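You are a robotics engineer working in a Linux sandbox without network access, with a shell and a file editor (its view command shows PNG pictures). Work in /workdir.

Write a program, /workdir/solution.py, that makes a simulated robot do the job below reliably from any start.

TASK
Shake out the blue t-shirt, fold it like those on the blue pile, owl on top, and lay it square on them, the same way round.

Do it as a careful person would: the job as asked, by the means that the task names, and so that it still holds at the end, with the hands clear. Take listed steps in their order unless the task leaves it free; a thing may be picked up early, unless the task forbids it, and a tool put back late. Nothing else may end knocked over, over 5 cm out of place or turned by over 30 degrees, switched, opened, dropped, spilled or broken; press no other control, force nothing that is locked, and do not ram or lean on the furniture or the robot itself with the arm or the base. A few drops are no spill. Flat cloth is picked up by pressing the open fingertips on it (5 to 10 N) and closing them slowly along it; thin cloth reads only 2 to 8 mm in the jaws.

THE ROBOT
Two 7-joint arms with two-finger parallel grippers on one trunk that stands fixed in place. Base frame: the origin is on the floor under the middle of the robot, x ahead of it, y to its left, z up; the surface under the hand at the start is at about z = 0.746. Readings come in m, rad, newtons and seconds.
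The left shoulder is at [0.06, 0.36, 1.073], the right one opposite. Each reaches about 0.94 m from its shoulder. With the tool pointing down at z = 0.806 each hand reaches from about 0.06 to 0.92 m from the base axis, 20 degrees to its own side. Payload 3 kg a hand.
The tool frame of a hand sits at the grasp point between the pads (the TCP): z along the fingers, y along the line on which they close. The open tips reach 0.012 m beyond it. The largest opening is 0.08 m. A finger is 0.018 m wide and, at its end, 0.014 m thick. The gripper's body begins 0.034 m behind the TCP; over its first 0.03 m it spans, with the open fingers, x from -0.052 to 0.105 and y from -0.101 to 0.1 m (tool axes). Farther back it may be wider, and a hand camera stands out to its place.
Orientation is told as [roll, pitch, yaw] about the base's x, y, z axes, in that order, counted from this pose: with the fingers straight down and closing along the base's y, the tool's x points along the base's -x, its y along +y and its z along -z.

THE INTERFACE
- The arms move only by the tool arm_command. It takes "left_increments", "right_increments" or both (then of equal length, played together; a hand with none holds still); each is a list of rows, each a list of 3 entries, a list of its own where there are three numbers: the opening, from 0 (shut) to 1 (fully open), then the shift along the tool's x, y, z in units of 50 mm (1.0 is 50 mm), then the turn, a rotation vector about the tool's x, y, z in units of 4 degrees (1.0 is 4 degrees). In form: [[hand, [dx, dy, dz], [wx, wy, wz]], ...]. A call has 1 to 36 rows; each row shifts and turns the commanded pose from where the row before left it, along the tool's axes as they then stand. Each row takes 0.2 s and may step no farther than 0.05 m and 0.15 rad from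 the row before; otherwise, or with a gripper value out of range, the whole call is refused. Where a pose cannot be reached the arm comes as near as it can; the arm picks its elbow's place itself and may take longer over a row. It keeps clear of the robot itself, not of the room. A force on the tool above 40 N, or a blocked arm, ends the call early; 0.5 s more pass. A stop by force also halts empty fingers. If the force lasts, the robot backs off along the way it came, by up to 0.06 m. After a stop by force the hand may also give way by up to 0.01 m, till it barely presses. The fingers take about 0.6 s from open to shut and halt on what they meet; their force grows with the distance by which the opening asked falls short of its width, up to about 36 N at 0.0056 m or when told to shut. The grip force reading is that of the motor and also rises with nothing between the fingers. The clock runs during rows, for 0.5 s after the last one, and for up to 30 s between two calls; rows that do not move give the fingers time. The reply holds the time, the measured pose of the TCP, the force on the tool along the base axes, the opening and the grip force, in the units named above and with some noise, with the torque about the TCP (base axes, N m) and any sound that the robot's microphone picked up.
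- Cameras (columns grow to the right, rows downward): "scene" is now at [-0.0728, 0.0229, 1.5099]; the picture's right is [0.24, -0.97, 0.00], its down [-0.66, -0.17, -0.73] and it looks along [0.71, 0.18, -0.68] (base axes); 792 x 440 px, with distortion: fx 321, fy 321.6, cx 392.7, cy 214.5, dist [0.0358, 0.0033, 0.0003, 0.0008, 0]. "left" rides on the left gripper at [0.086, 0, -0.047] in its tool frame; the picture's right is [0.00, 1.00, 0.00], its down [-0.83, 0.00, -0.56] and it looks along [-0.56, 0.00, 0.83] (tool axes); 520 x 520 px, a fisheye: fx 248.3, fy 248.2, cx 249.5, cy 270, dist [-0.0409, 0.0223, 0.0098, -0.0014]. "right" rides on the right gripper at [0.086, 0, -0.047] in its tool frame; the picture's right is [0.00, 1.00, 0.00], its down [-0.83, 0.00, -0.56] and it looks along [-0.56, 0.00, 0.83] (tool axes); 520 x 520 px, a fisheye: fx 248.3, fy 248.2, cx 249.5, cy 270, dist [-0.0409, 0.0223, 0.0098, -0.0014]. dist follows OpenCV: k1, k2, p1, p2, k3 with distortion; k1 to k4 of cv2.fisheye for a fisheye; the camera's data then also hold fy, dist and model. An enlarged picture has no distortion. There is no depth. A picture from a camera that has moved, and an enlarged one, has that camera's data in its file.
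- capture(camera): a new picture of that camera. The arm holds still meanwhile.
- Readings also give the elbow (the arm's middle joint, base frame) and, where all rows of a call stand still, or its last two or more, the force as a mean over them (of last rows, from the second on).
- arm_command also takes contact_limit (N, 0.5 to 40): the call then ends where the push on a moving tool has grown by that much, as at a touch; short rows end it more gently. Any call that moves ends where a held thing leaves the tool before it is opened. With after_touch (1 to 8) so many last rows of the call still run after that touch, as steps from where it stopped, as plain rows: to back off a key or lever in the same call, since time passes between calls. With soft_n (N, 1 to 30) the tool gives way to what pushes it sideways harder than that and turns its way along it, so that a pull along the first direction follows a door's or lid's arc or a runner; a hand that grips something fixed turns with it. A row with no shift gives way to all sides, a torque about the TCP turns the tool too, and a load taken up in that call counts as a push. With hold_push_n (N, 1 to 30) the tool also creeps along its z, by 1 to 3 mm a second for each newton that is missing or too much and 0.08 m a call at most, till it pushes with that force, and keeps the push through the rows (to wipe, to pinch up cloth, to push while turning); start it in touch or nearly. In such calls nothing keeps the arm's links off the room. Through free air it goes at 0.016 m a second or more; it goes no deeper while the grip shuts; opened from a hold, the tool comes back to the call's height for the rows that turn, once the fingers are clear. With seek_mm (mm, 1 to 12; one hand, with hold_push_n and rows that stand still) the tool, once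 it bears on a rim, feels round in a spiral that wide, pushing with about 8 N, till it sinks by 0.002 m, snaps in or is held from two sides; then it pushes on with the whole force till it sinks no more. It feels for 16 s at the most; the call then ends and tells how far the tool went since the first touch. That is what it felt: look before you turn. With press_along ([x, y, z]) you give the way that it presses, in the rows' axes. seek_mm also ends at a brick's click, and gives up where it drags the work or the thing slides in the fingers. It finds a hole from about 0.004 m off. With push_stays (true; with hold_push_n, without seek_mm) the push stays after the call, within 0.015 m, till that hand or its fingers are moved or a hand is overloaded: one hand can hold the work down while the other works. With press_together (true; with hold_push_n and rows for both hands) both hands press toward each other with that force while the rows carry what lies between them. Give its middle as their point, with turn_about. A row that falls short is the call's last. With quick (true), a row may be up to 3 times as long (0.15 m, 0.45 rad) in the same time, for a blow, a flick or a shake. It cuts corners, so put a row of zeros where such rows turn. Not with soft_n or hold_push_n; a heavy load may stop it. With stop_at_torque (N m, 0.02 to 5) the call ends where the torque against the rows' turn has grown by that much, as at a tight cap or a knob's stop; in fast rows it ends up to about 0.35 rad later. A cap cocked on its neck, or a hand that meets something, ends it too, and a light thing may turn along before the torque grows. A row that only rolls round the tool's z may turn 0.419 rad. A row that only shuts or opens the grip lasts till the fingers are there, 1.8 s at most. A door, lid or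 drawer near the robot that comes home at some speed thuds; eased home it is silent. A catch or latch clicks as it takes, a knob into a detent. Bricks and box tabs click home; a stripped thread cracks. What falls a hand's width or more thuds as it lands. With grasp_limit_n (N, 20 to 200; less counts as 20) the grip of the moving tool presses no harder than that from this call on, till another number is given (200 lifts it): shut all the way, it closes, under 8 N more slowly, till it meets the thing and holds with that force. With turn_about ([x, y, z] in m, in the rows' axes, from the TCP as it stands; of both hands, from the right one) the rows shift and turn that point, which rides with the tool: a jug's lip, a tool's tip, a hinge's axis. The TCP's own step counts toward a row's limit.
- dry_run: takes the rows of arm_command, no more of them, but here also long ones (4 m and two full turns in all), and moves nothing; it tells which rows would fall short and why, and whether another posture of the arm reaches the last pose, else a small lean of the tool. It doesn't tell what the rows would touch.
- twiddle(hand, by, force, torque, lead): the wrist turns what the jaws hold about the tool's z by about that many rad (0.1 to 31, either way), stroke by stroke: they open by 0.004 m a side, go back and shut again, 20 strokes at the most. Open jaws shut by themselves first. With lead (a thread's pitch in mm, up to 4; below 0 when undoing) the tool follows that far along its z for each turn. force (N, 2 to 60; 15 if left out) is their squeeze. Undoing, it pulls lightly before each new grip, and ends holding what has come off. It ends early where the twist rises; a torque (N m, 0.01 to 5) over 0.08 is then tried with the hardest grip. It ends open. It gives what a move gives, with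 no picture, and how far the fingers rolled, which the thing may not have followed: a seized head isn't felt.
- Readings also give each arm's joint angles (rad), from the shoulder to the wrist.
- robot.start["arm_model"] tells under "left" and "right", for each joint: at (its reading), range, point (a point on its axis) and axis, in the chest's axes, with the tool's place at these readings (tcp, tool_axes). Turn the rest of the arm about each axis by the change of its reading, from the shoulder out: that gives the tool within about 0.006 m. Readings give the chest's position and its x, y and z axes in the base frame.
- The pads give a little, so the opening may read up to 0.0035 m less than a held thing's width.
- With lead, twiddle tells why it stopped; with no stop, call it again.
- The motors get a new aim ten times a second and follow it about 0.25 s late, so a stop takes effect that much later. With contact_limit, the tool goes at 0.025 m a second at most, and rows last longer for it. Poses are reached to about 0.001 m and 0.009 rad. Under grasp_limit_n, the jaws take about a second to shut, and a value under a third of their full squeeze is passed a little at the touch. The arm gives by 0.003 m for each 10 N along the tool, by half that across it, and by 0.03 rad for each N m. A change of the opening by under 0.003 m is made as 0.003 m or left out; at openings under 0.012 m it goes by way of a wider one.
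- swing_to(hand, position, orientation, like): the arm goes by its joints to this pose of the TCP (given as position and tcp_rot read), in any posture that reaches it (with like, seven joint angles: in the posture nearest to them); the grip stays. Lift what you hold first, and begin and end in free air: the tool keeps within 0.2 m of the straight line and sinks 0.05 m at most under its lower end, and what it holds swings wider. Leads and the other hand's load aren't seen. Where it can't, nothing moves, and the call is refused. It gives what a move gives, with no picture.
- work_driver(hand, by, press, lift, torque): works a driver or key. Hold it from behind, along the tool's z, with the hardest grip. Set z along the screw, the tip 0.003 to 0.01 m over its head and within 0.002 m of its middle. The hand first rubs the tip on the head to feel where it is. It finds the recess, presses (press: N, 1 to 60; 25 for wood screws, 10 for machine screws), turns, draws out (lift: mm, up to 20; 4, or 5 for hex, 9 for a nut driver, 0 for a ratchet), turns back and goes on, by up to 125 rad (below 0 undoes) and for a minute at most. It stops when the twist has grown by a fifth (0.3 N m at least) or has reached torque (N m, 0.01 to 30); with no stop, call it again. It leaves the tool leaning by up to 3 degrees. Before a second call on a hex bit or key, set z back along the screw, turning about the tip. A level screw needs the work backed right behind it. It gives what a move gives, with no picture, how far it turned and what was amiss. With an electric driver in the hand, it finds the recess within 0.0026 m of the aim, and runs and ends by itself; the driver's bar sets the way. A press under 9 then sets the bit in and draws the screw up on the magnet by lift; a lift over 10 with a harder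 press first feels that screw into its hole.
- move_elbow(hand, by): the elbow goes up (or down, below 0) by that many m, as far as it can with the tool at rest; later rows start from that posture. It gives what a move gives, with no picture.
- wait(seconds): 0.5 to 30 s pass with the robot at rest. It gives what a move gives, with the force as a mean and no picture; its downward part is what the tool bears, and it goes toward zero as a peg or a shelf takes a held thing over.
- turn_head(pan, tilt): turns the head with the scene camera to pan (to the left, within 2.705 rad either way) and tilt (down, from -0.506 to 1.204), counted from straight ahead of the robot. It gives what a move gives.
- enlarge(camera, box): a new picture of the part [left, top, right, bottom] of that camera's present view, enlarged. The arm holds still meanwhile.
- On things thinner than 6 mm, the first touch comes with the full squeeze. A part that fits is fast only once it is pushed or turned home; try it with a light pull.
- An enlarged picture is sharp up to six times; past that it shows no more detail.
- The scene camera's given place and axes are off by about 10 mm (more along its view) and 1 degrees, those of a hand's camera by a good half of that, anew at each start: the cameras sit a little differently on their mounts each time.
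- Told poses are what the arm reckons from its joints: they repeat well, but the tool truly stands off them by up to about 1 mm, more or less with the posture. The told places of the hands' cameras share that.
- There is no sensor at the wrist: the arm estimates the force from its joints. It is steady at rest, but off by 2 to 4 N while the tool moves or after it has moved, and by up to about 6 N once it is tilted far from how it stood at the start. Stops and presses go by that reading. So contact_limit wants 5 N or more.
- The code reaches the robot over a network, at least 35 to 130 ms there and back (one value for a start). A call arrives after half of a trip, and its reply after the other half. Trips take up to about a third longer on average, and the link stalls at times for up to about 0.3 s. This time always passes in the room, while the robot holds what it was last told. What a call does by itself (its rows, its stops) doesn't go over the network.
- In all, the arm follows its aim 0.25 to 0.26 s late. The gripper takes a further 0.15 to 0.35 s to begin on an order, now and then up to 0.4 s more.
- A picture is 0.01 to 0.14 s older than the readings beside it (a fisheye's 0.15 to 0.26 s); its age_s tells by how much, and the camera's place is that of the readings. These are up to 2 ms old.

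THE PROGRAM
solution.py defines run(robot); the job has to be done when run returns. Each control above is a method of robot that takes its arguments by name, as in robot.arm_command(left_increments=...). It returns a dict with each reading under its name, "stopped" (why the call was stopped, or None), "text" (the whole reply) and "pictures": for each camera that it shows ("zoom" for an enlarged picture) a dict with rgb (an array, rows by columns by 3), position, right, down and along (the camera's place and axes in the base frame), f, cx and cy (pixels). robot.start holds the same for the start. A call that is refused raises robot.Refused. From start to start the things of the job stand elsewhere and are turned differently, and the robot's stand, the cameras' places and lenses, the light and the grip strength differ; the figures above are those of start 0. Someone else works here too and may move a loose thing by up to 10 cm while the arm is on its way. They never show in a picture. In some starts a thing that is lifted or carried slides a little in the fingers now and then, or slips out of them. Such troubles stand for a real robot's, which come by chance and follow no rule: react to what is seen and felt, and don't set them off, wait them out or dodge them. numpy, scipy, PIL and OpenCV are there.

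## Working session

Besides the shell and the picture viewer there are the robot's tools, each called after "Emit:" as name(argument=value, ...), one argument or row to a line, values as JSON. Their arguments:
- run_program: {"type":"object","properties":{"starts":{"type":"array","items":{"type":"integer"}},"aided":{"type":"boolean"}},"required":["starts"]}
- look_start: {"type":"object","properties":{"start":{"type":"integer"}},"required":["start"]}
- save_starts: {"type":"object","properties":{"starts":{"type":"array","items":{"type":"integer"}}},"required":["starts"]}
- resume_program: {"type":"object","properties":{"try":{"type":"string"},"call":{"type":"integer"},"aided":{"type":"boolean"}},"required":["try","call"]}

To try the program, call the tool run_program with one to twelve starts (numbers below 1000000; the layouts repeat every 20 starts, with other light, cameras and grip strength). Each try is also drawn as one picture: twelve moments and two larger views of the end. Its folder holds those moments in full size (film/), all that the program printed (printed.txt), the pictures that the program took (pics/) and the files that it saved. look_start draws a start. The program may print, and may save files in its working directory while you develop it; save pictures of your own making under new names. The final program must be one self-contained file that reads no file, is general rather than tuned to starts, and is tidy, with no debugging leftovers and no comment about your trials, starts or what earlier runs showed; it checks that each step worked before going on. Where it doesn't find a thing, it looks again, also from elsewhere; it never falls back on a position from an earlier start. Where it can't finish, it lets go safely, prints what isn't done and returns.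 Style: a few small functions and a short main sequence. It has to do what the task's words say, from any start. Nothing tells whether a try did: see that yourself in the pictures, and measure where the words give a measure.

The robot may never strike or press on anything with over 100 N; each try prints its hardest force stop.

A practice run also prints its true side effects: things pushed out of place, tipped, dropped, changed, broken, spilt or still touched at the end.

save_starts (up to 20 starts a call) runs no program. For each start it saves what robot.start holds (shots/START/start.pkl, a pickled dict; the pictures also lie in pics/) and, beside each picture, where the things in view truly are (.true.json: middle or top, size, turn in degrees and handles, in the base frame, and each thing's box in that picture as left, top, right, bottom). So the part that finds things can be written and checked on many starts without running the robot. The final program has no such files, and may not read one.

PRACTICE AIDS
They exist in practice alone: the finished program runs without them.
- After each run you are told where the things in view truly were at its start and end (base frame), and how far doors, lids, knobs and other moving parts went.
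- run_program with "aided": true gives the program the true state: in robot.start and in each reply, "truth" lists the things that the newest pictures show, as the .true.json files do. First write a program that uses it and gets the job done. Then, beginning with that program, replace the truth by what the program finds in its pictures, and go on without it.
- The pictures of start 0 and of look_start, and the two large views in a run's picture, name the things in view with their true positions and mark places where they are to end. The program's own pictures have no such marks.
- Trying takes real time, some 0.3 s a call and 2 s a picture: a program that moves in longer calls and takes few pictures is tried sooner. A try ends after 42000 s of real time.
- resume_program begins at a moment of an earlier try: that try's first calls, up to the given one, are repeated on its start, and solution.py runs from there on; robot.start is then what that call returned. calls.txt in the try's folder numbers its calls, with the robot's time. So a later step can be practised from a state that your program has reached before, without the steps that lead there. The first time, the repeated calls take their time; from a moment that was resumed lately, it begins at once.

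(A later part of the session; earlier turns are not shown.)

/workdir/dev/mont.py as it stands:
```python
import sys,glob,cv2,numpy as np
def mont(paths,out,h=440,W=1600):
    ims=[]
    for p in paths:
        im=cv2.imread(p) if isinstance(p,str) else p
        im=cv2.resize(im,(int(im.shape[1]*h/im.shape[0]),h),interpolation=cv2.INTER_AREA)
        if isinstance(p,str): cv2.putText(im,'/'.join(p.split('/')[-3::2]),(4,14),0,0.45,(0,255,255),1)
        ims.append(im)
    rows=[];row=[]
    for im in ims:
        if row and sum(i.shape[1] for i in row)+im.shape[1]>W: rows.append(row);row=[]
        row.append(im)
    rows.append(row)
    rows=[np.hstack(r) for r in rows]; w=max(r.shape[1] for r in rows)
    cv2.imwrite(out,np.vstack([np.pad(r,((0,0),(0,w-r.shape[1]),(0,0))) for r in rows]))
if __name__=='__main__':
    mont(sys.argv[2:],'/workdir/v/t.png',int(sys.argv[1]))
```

```bash
cd /workdir/dev && cat see.py unf.py; diff job_044.py job_047.py
```

```text
# ---------------------------------------------------------------- the table

class Trouble(Exception):
    """A step didn't work."""


class Miss(Trouble):
    """A hand didn't get to its place or didn't catch the cloth, which still lies as before."""


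class Frame:
    """Axes on the table: u ahead along the heading, v to the left of it."""

    def __init__(self, origin, angle):
        self.origin, self.angle = np.asarray(origin, float), angle
        self.axes = np.array([along(angle), along(angle + np.pi / 2)])

    def __call__(self, u, v):
        return self.origin + np.stack(np.broadcast_arrays(u, v), -1) @ self.axes

    def local(self, xy):
        return (np.asarray(xy)[..., :2] - self.origin) @ self.axes.T


class Cloth:
    """A blue patch in a top view."""

    def __init__(self, view, patch):
        self.view, self.patch = view, patch
        contours, _ = cv2.findContours(patch.astype("u1"), cv2.RETR_EXTERNAL, cv2.CHAIN_APPROX_NONE)
        self.outline = view.place(max(contours, key=len)[:, 0, ::-1])
        self.inside = view.xy[patch]
        self.middle, self.area = self.inside.mean(0), patch.sum() * view.cell ** 2
        self.owl = view.xy[patch & ndimage.binary_opening(view.pink)]
        self.shows_owl = len(self.owl) * view.cell ** 2 > 0.0008
        self.whole = not (patch & ~ndimage.binary_erosion(view.seen, iterations=3)).any()

    def rectangle(self, angle):
        """The tightest rectangle, as a frame at its middle that heads about along angle, and its size."""
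        turn = cv2.minAreaRect(self.outline.astype("f4"))[2]
        frame = Frame(self.middle, wrap(np.radians(turn), angle, np.pi / 2))
        low, high = frame.local(self.outline).min(0), frame.local(self.outline).max(0)
        return Frame(frame(*(low + high) / 2), frame.angle), high - low

    def edges(self, frame, axis, at, half=0.015):
        """Where the cloth begins and ends along an axis of the frame, in a band that crosses the other one."""
        places = frame.local(self.inside)
        band = places[abs(places[:, 1 - axis] - at) < half, axis]
        if not len(band):
            raise Trouble("the shirt doesn't lie as it should")
        return np.array([band.min(), band.max()])

    def outermost(self, direction):
        return self.outline[np.argmax(self.outline @ direction)]

    def grip_at(self, tip):
        """A place just inside a tip of the outline."""
        return self.inside[np.linalg.norm(self.inside - tip, axis=1) < 0.028].mean(0)

    def squareness(self):
        return self.area / np.prod(self.rectangle(0)[1])


def eye(xy, z, yaw=0.0, tilt=0.3):
    """A pose from which the hand's camera looks down on xy."""
    return pose(xy, z, yaw, -tilt * along(yaw))


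def owl_place(first, second):
    """The point where the lines of sight to the owl meet, from two views of the same cloth."""
    eyes = [cloth.view.camera.position for cloth in (first, second)]
    rays = [np.r_[cloth.owl.mean(0), cloth.view.z] - at for cloth, at in zip((first, second), eyes)]
    return eyes[0] + rays[0] * np.linalg.lstsq(np.c_[rays[0], -rays[1]], eyes[1] - eyes[0], rcond=None)[0][0]


class Table:
    """What the hands' cameras and fingers have found out about the work place."""

    def __init__(self, arms):
        self.arms, self.mounts = arms, {h: np.zeros(6) for h in HANDS}
        self.z, self.right = 0.746, 0.0

    def explore(self):
        self.survey()
        self.feel_mat()
        for hand in HANDS:
            self.calibrate(hand)
        self.measure_pile()

    def clear(self, hand):
        """Takes a hand up and out of the way, to its own side."""
        p = self.arms.at(hand)
        aside = [0.42, self.right + (0.72 if hand == "left" else -0.25)]
        aside[1] = SIDE[hand] * max(SIDE[hand] * aside[1], 0.35)
        if np.linalg.norm(p[:2] - aside) > 0.05:
            self.arms.move({hand: [at_height(p, max(p[2], self.z + 0.16)), pose(aside, self.z + 0.3)]})
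            self.arms.untwist(hand)
        if np.linalg.norm(self.arms.at(hand)[:2] - aside) > 0.15:
            raise Miss(f"the {hand} hand didn't get out of the way")

    def picture(self, hand, p):
        now = self.arms.at(hand)
        self.arms.move({hand: [at_height(now, max(now[2], self.z + 0.12)), p]}, FULL_OPENING, rest=1)
        return self.arms.capture(hand)

    def view(self, hand, p, middle, half, z, cell=0.0015):
        view = TopView(Camera(self.picture(hand, p), self.mounts[hand]), middle, half, z, cell)
        self.arms.untwist(hand)
        return view

    def cloths(self, view):
        on_mat = (view.xy[..., 0] > self.front - 0.012) & (view.xy[..., 1] > self.right - 0.055)
        return [Cloth(view, patch) for patch in view.patches(view.cloth & on_mat, 0.008)]

    def survey(self):
        """Finds the mat's front and right edges, the pile and the shirt, from one place after another."""
        self.arms.move({"right": [pose([0.45, -0.5], self.z + 0.35)]})
        for y in (0.33, 0.1, 0.55, 0.22, 0.44):
            view = self.view("left", eye([0.56, y], self.z + 0.5), [0.6, y], 0.8, self.z, 0.003)
            for mat in view.patches(view.mat, 0.2)[:1]:
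                self.front, self.right = np.percentile(view.xy[mat], 0.5, axis=0)
                self.bare = np.array([self.front + 0.18, self.right + 0.25])
                beside = view.xy[view.seen & (abs(view.xy[..., 0] - self.front - 0.15) < 0.05)]
                cloths = sorted(self.cloths(view), key=Cloth.squareness)
                if len(cloths) > 1 and cloths[-1].squareness() > 0.82 and beside[:, 1].min() < self.right - 0.03:
                    self.pile = Frame(cloths.pop().middle, 0.0)
                    self.near = max(cloths, key=lambda c: c.area).middle
                    return
        raise Trouble("the mat with the shirt and the pile wasn't found")

    def feel_mat(self):
        """Measures the mat's height with the fingertips."""
        spot = self.bare + [0, 0.08]
        self.arms.move({"left": [pose(spot, self.z + 0.1), pose(spot, self.z + 0.03)]}, 0.04)
        for _ in range(4):
            creep = [(self.arms.at("left") - [0, 0, 0.0004 * row, 0, 0, 0], 0.04) for row in range(1, 37)]
            if not self.arms.send({"left": creep}, contact_limit=6):
                self.z = self.arms.at("left")[2] - TIP
                return
        raise Trouble("the mat wasn't felt")

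    def calibrate(self, hand):
        self.clear(other(hand))
        views = (0.06, 0.31, 0, 0.3), (0.03, 0.13, 0, 0.1), (0.03, 0.21, -1.1, 0.4), (0.03, 0.21, -2.4, 0.2)
        poses = [eye(self.bare + ahead * along(SIDE[hand] * yaw), self.z + height, SIDE[hand] * yaw, tilt)
                 for ahead, height, yaw, tilt in views]
        self.mounts[hand] = fit_mount([self.picture(hand, p) for p in poses], self.bare, self.z)

    def look(self, what, near, height, z, wanted, aside=0.0):
        """Looks at a cloth from above; again, and from elsewhere, until all of it is in view."""
        for attempt in range(5):
            hand = "left" if near[1] > -0.02 else "right"
            self.clear(other(hand))
            view = self.view(hand, eye(near + [0.06, aside], self.z + height + 0.03 * attempt), near, 0.36, z)
            found = list(filter(wanted, self.cloths(view)))
            if found:
                cloth = min(found, key=lambda c: np.linalg.norm(c.middle - near))
                if cloth.whole and np.linalg.norm(cloth.middle - near) < 0.09:
                    return cloth
            near = cloth.middle if found else self.bare + [0.1, (0.0, 0.25, 0.45, -0.15, 0.0)[attempt]]
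        raise Trouble(what + " wasn't found")

    def shirt(self, height=0.4, thick=0.005):
        cloth = self.look("the shirt", self.near, height, self.z + thick,
                          lambda c: np.linalg.norm(c.inside - self.pile.origin, axis=1).min() > 0.04)
        self.near = cloth.middle
        return cloth

    def stack(self, z, aside=0.0):
        return self.look("the pile", self.pile.origin, 0.36, z,
                         lambda c: c.shows_owl and np.linalg.norm(c.middle - self.pile.origin) < 0.2, aside)

    def measure_pile(self):
        """Finds the pile's height and size, and its frame, which heads from the owl to the collar."""
        self.top = owl_place(self.stack(self.z + 0.03, -0.14), self.stack(self.z + 0.03))[2] + 0.003
        cloth = self.stack(self.top - 0.011)
        self.owl = cloth.owl.mean(0)
        self.pile, self.pile_size = cloth.rectangle(heading(cloth.middle - self.owl))
        snap(cloth, f"pile {self.pile_size[0]:.3f}x{self.pile_size[1]:.3f} {self.top:.4f}")  #D


# ---------------------------------------------------------------- the shirt's shape

WIDTH = 0.31
HALF_COLLAR = np.array([(0.018, 0.072), (0.012, 0.061), (0.0, 0.053), (0.006, 0.03), (0.009, 0.01)])
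COLLAR = np.concatenate([HALF_COLLAR, HALF_COLLAR * [1, -1]])


def contour(edges):
    """Points of the flat shirt's outline, with u from the collar: the collar, and side edges at these v."""
    return np.concatenate([COLLAR] + [np.c_[np.linspace(0.22, 0.38, 6), np.full(6, v)] for v in edges])


def locate(cloth, guess, edges):
    """The frame at the collar of the shirt whose side edges lie at these v, and the outline's worst misfit."""
    tree, model, best = cKDTree(cloth.outline), contour(edges), np.r_[guess.origin, guess.angle]
    for reach in (0.04, 0.012, 0.003):
        tries = best + np.mgrid[-1:1:11j, -1:1:11j, -3:3:11j].reshape(3, -1).T * reach
        gaps = tree.query([Frame(t[:2], t[2])(*model.T) for t in tries])[0]
        index = np.argmin((np.minimum(gaps, 0.012) ** 1.5).sum(1))
        best = tries[index]
    return Frame(best[:2], best[2]), gaps[index].max()


def hem_corners(cloth, angle):
    """The left and right corner of the square end that points about along angle."""
    best, found = 0.9, None
    for turn in angle + np.arange(-0.9, 0.9, 0.02):
        u, v = Frame(cloth.middle, turn).local(cloth.inside[::3]).T
        band = v[u > u.max() - 0.12]
        fill = 3 * len(band) * cloth.view.cell ** 2 / (0.12 * np.ptp(band))
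        if fill > best and abs(np.ptp(band) - WIDTH) < 0.035:
            best, found = fill, turn
    if found is None:
        raise Trouble("the hem didn't fall open")
    return [cloth.outermost(along(found + SIDE[h] * np.pi / 4)) for h in HANDS]


def sleeve_ends(cloth, frame):
    """The right and left sleeve's end: out to the sides of an opened shirt, or the far ends of a heap."""
    if cloth.area > 0.06:
        return [cloth.outermost(frame.axes.T @ [-0.3, side]) for side in (-1, 1)]
    hull = cv2.convexHull(cloth.outline.astype("f4"))[:, 0].astype(float)
    gaps = np.linalg.norm(hull[:, None] - hull, axis=-1)
    return sorted(hull[list(np.unravel_index(gaps.argmax(), gaps.shape))], key=lambda p: p[1] - 0.5 * p[0])
46c46
<     """Opens the fingers, draws them away level and lifts them."""
---
>     """Opens the fingers, draws them away level and lifts them; two hands also make room for each other."""
52c52,55
<     arms.move({h: [arms.at(h) + np.r_[away, z, 0, 0, 0] for z in (0.005, 0.1)] for h in hands})
---
>     between = (arms.at(hands[0]) - arms.at(hands[-1]))[:2]
>     apart = unit(between) * max(0.3 - np.linalg.norm(between), 0) / 2
>     arms.move({h: [arms.at(h) + np.r_[away + share * SIDE[h] * apart, z, 0, 0, 0]
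>                    for share, z in ((0, 0.005), (0, 0.06), (1, 0.11))] for h in hands})
223c226
<              for u, height, lean in arc(grips[h], 2 * table.pile_size[0] - 0.004 - grips[h], 0.06, 0.068, 0.5, 0.6)] for h in HANDS]
---
>              for u, height, lean in arc(grips[h], 2 * table.pile_size[0] + 0.006 - grips[h], 0.06, 0.068, 0.5, 0.6)] for h in HANDS]
254c257
<     for allowed in (0.014, 0.02, 0.028):
---
>     for allowed in (0.027, 0.032, 0.036):
272c275
<     open_collar(table)
---
>     patiently(open_collar, table)
280c283
<         return {"left": pose(on(-0.012, v), z + TIP, on.angle, lean * on.axes[1])}
---
>         return {"left": pose(on(-0.002, v), z + TIP, on.angle, lean * on.axes[1])}
284,285c287,288
<     pile, top, side = Frame(table.pile(0.006, 0), table.pile.angle), table.top, -table.pile_size[1] / 2
<     inner, high = cloth.edges(frame, 1, -0.012)[1] - 0.052, top + max(size[1] - 0.09, 0.09)
---
>     pile, top, side = Frame(table.pile(0.004, 0), table.pile.angle), table.top, -table.pile_size[1] / 2
>     inner, high = cloth.edges(frame, 1, 0)[1] - 0.052, top + max(size[1] - 0.09, 0.09)
336c339
<     if over.max() > 0.015 or abs(owl[:2] - table.owl).max() > 0.03:
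---
>     if over.max() > 0.018 or (abs(table.pile.local(owl) - table.pile.local(table.owl)) > [0.04, 0.025]).any():
370,371d372
<     for hand in HANDS:
<         table.clear(hand)
```

```bash
cd /workdir; cat dev/ev.py; cat dev/sumlog.sh; cat dev/sn.py; ls -d /workdir/*/ ; ls /workdir/tries 2>/dev/null | tail -30
```

```text
import sys,glob,cv2
from mont import mont
ims=[]
for r in sys.argv[1:]:
    ims+=[cv2.imread(sorted(glob.glob(f'../runs/{r}_start*/snap*.png'))[-1])[0:290,30:330]]
    ims+=[cv2.imread(sorted(glob.glob(f'../runs/{r}_start*/pics/*left.png'))[-1])[250:420,100:420]]
mont(ims,'/workdir/v/t.png',260,1640)
for d in ../runs/$1_start*; do echo "${d##*start}: $(grep -E "MISS|TROUBLE|COLLAR|snap .* (flat|end|laid)|passed its limit" $d/log.txt | sed -E 's/snap [0-9]+ //; s/np.float64//g; s/([0-9]\.[0-9]{3})[0-9]+/\1/g; s/.*\[([0-9]+) arm.*limit at ([0-9]+).*/STOP#\1 \2N/; s/ o-?[0-9]+,/ o/' | tr '\n' '|')"; done
import sys,glob,re,cv2
from mont import mont
# sn.py RUN pattern height
run,pat,h=sys.argv[1],sys.argv[2],int(sys.argv[3])
ds=sorted(glob.glob(f'../runs/{run}_start*'),key=lambda d:int(d.split('start')[1]))
if len(sys.argv)>4: ds=[d for d in ds if d.split('start')[1] in sys.argv[4].split(',')]
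ims=[cv2.imread(f) for d in ds for f in sorted(glob.glob(d+'/snap*.png')) if re.search(pat,f.split('/')[-1])]
mont(ims,'/workdir/v/t.png',h,1620)
/workdir/__pycache__/
/workdir/dev/
/workdir/pics/
/workdir/runs/
/workdir/shots/
/workdir/start0/
/workdir/v/
```

```bash
cd /workdir/dev && bash sumlog.sh 044; echo; bash sumlog.sh 047; python3 sn.py 044 'end' 400
```

```text
120: flat 0.006|COLLAR 0.179 [(0.165), (0.165)]|laid 2,12,4,5 o17|laid 3,10,3,5 o16|laid 3,10,3,5 o16|end 5,13,2,7 o14|
121: flat 0.007|STOP#83 50N|MISS the fingers didn't catch the cloth|COLLAR 0.179 [(0.163), (0.163)]|STOP#135 53N|COLLAR 0.179 [(0.163), (0.163)]|laid 2,2,3,10 o11|end 3,2,5,10 o11|
122: flat 0.007|COLLAR 0.181 [(0.157), (0.160)]|COLLAR 0.181 [(0.156), (0.160)]|COLLAR 0.181 [(0.156), (0.160)]|laid 5,5,-3,-5 o6|end 5,5,-3,-7 o6|
123: flat 0.008|COLLAR 0.177 [(0.160), (0.161)]|COLLAR 0.177 [(0.160), (0.160)]|laid -3,2,4,14 o15|laid -2,5,4,8 o17|end -0,3,4,14 o14|
124: flat 0.007|COLLAR 0.178 [(0.158), (0.161)]|COLLAR 0.178 [(0.157), (0.161)]|laid -1,9,4,25 o10|laid -1,8,3,20 o9|laid -1,8,3,14 o10|end -2,9,4,16 o9|TROUBLE the shirt doesn't lie square on the pile|
125: flat 0.008|COLLAR 0.178 [(0.164), (0.160)]|COLLAR 0.178 [(0.162), (0.156)]|laid 4,10,2,0 o20|end 4,12,2,0 o21|
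126: flat 0.006|COLLAR 0.179 [(0.154), (0.163)]|COLLAR 0.179 [(0.153), (0.162)]|COLLAR 0.179 [(0.153), (0.162)]|laid -2,4,1,1 o13|end -1,5,2,1 o12|
127: flat 0.016|flat 0.007|COLLAR 0.179 [(0.171), (0.164)]|laid 9,8,0,-3 o4|end 10,8,0,-3 o3|
129: flat 0.006|COLLAR 0.180 [(0.166), (0.161)]|COLLAR 0.180 [(0.166), (0.161)]|laid -0,-2,3,16 o3|laid 1,-0,3,7 o5|end 4,-0,3,11 o3|
134: flat 0.007|COLLAR 0.178 [(0.165), (0.159)]|COLLAR 0.178 [(0.163), (0.157)]|laid 4,5,-9,23 o5|laid 5,6,-9,13 o5|laid 5,6,-9,10 o5|end 7,6,-8,11 o4|
136: flat 0.018|flat 0.007|COLLAR 0.177 [(0.162), (0.160)]|COLLAR 0.177 [(0.162), (0.160)]|laid -0,-2,-11,-1 o7|end 1,0,-7,0 o4|
137: flat 0.014|flat 0.006|COLLAR 0.178 [(0.155), (0.160)]|COLLAR 0.178 [(0.154), (0.161)]|COLLAR 0.178 [(0.155), (0.160)]|laid -7,-5,1,6 o7|end -3,-4,2,7 o5|

140: flat 0.006|COLLAR 0.178 [(0.166), (0.165)]|laid 7,5,1,17 o6|laid 7,16,1,1 o11|laid 2,5,7,11 o7|end 2,10,7,7 o8|
141: flat 0.006|COLLAR 0.176 [(0.165), (0.161)]|laid 10,12,-8,4 o10|laid 10,9,-8,4 o10|laid 10,9,-9,4 o10|end 10,14,-7,6 o10|
142: TROUBLE the hem didn't fall open|flat 0.005|COLLAR 0.178 [(0.166), (0.166)]|laid 7,20,-10,10 o20|laid 7,26,-10,10 o21|laid 9,24,-11,9 o21|end 9,23,-10,9 o21|TROUBLE the shirt doesn't lie square on the pile|
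143: flat 0.005|COLLAR 0.177 [(0.158), (0.158)]|laid -2,-4,5,8 o5|end -1,-3,7,8 o1|
144: flat 0.007|COLLAR 0.178 [(0.163), (0.165)]|laid 4,2,5,5 o12|end 4,3,5,7 o12|
148: flat 0.005|COLLAR 0.179 [(0.163), (0.163)]|laid -2,2,-1,14 o21|laid -2,6,-1,6 o26|end -1,8,2,5 o25|
150: flat 0.006|COLLAR 0.180 [(0.163), (0.163)]|laid -3,8,3,14 o24|laid -3,9,1,5 o25|end 0,11,1,10 o25|
151: flat 0.006|COLLAR 0.175 [(0.165), (0.162)]|laid 7,11,0,1 o9|laid 7,9,0,1 o9|end 7,12,-0,1 o8|
153: flat 0.005|COLLAR 0.178 [(0.164), (0.161)]|laid 5,3,2,23 o12|laid 4,13,3,7 o18|laid 4,11,3,7 o18|end 5,13,3,9 o16|
155: flat 0.016|flat 0.019|flat 0.005|COLLAR 0.176 [(0.167), (0.160)]|laid 3,5,-8,8 o-3|end 5,7,-6,8 o-2|
158: flat 0.005|COLLAR 0.179 [(0.163), (0.165)]|laid 6,-1,-10,-2 o12|end 6,9,-7,-4 o9|
159: flat 0.008|COLLAR 0.180 [(0.165), (0.161)]|laid 13,17,-8,30 o2|laid 10,36,-1,3 o12|laid 4,13,1,19 o-2|end 5,30,2,13 o16|TROUBLE the shirt doesn't lie square on the pile|
```

View /workdir/v/t.png

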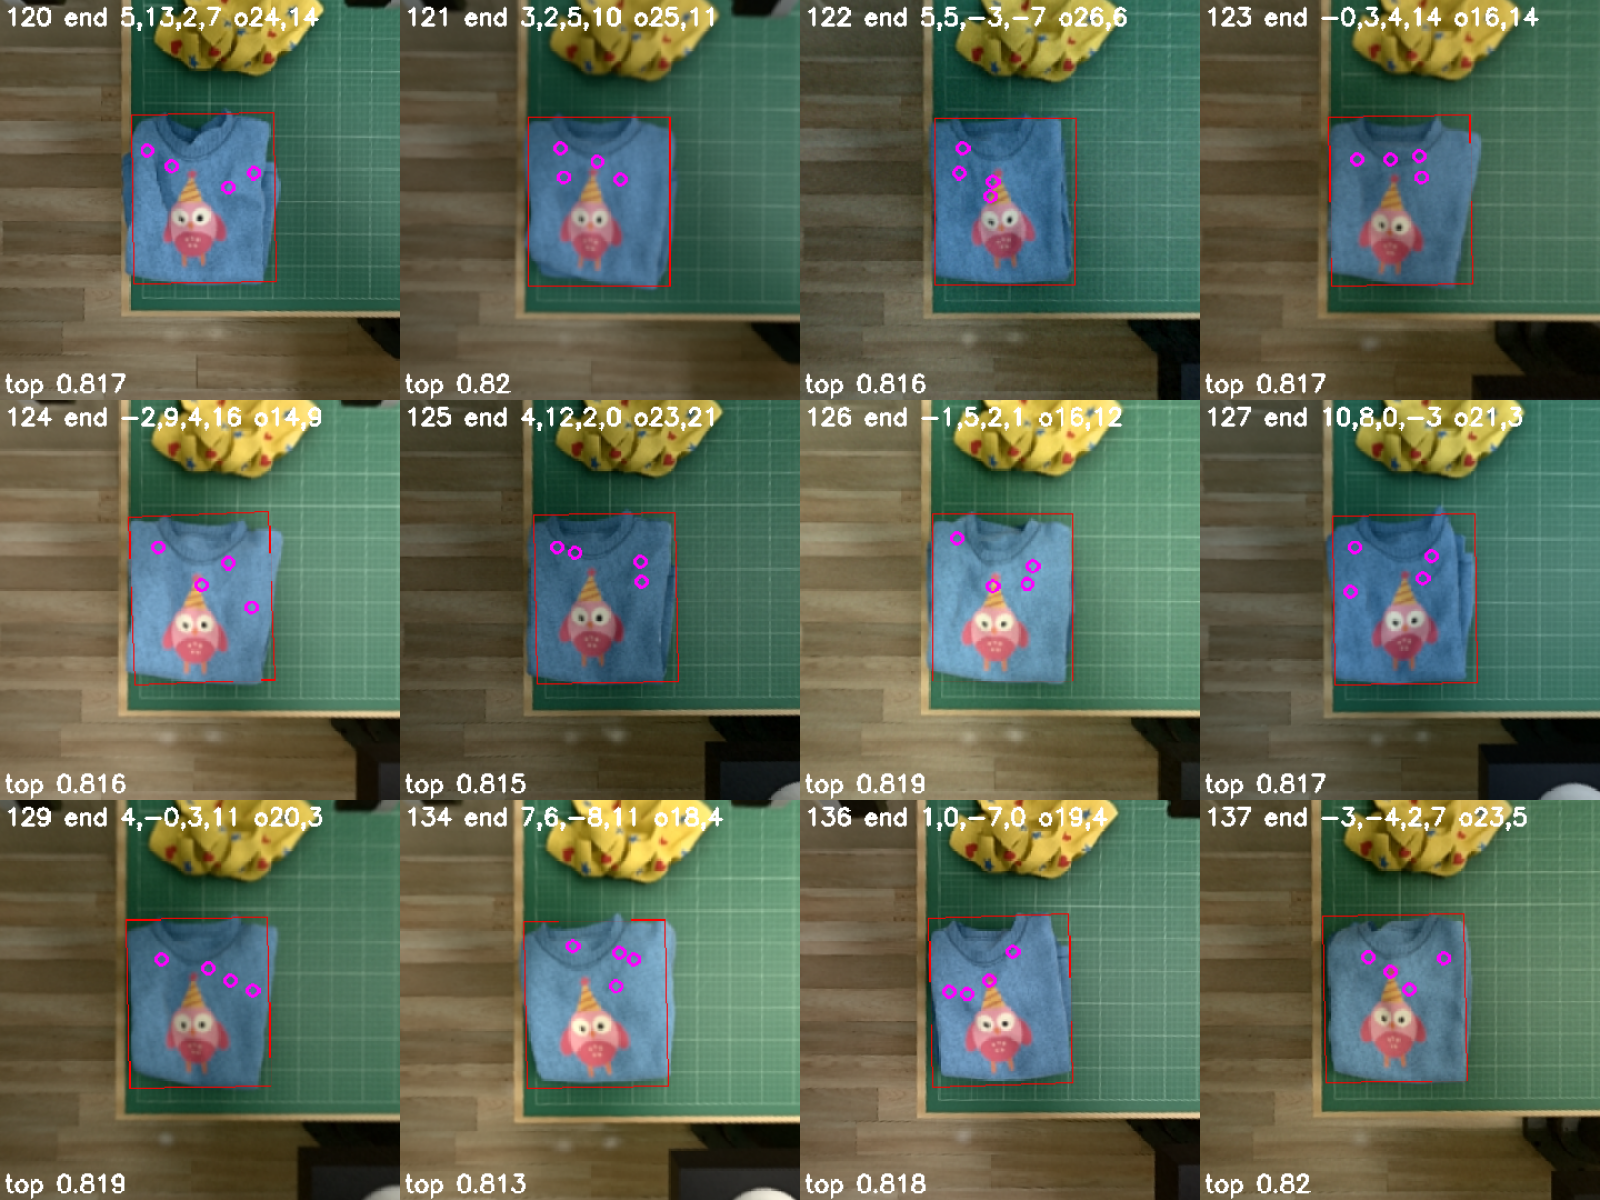

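```bash
cd /workdir/runs && grep -hE "^(MISS|TROUBLE)" */log.txt | sort | uniq -c | sort -rn; grep -lE "slip|left the tool|leaves the tool" */log.txt | head -20; grep -hoE "\] [a-zA-Z][^:]{10,70}" 0[2-4]*/log.txt | sed -E 's/[0-9.]+/N/g' | sort | uniq -c | sort -rn | head -20; ls 047_start140; ls 047_start140/pics | head
```

```text
     15 MISS the fingers didn't catch the cloth
      4 TROUBLE the hands didn't get through with the shirt
      4 TROUBLE forced
      3 TROUBLE the shirt doesn't lie square on the pile
      2 TROUBLE the shirt doesn't lie flat on its face
      1 TROUBLE the hem didn't fall open
      1 TROUBLE the folded shirt isn't neat
014_start25/log.txt
016_start43/log.txt
016_start45/log.txt
020_start60/log.txt
020_start65/log.txt
020_start68/log.txt
020_start69/log.txt
023_start62/log.txt
025_start62/log.txt
026_start90/log.txt
026_start91/log.txt
027_start100/log.txt
027_start102/log.txt
027_start96/log.txt
027_start99/log.txt
035_start113/log.txt
035_start117/log.txt
035_start118/log.txt
044_start120/log.txt
044_start127/log.txt
     89 ] stopped in row N (left hand)
      1 ] stopped in row N (right hand)
calls.txt
film
film.png
log.txt
pics
printed.txt
snap01_pile.png
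snap02_heap.png
snap03_heap.png
snap04_lay1.png
snap05_flat.png
snap06_side1.0.png
snap07_side1.1.png
snap08_side-1.0.png
snap09_side-1.1.png
snap10_side-1.2.png
snap11_strip.png
snap12_packet.png
snap13_packet.png
snap14_pile.png
snap15_packet.png
snap16_laid.png
snap17_laid.png
snap18_laid.png
snap19_end.png
solution.py
state.pkl
000_left.json
000_left.png
000_right.json
000_right.png
000_scene.json
000_scene.png
004_left.json
004_left.png
012_left.json
012_left.png
```

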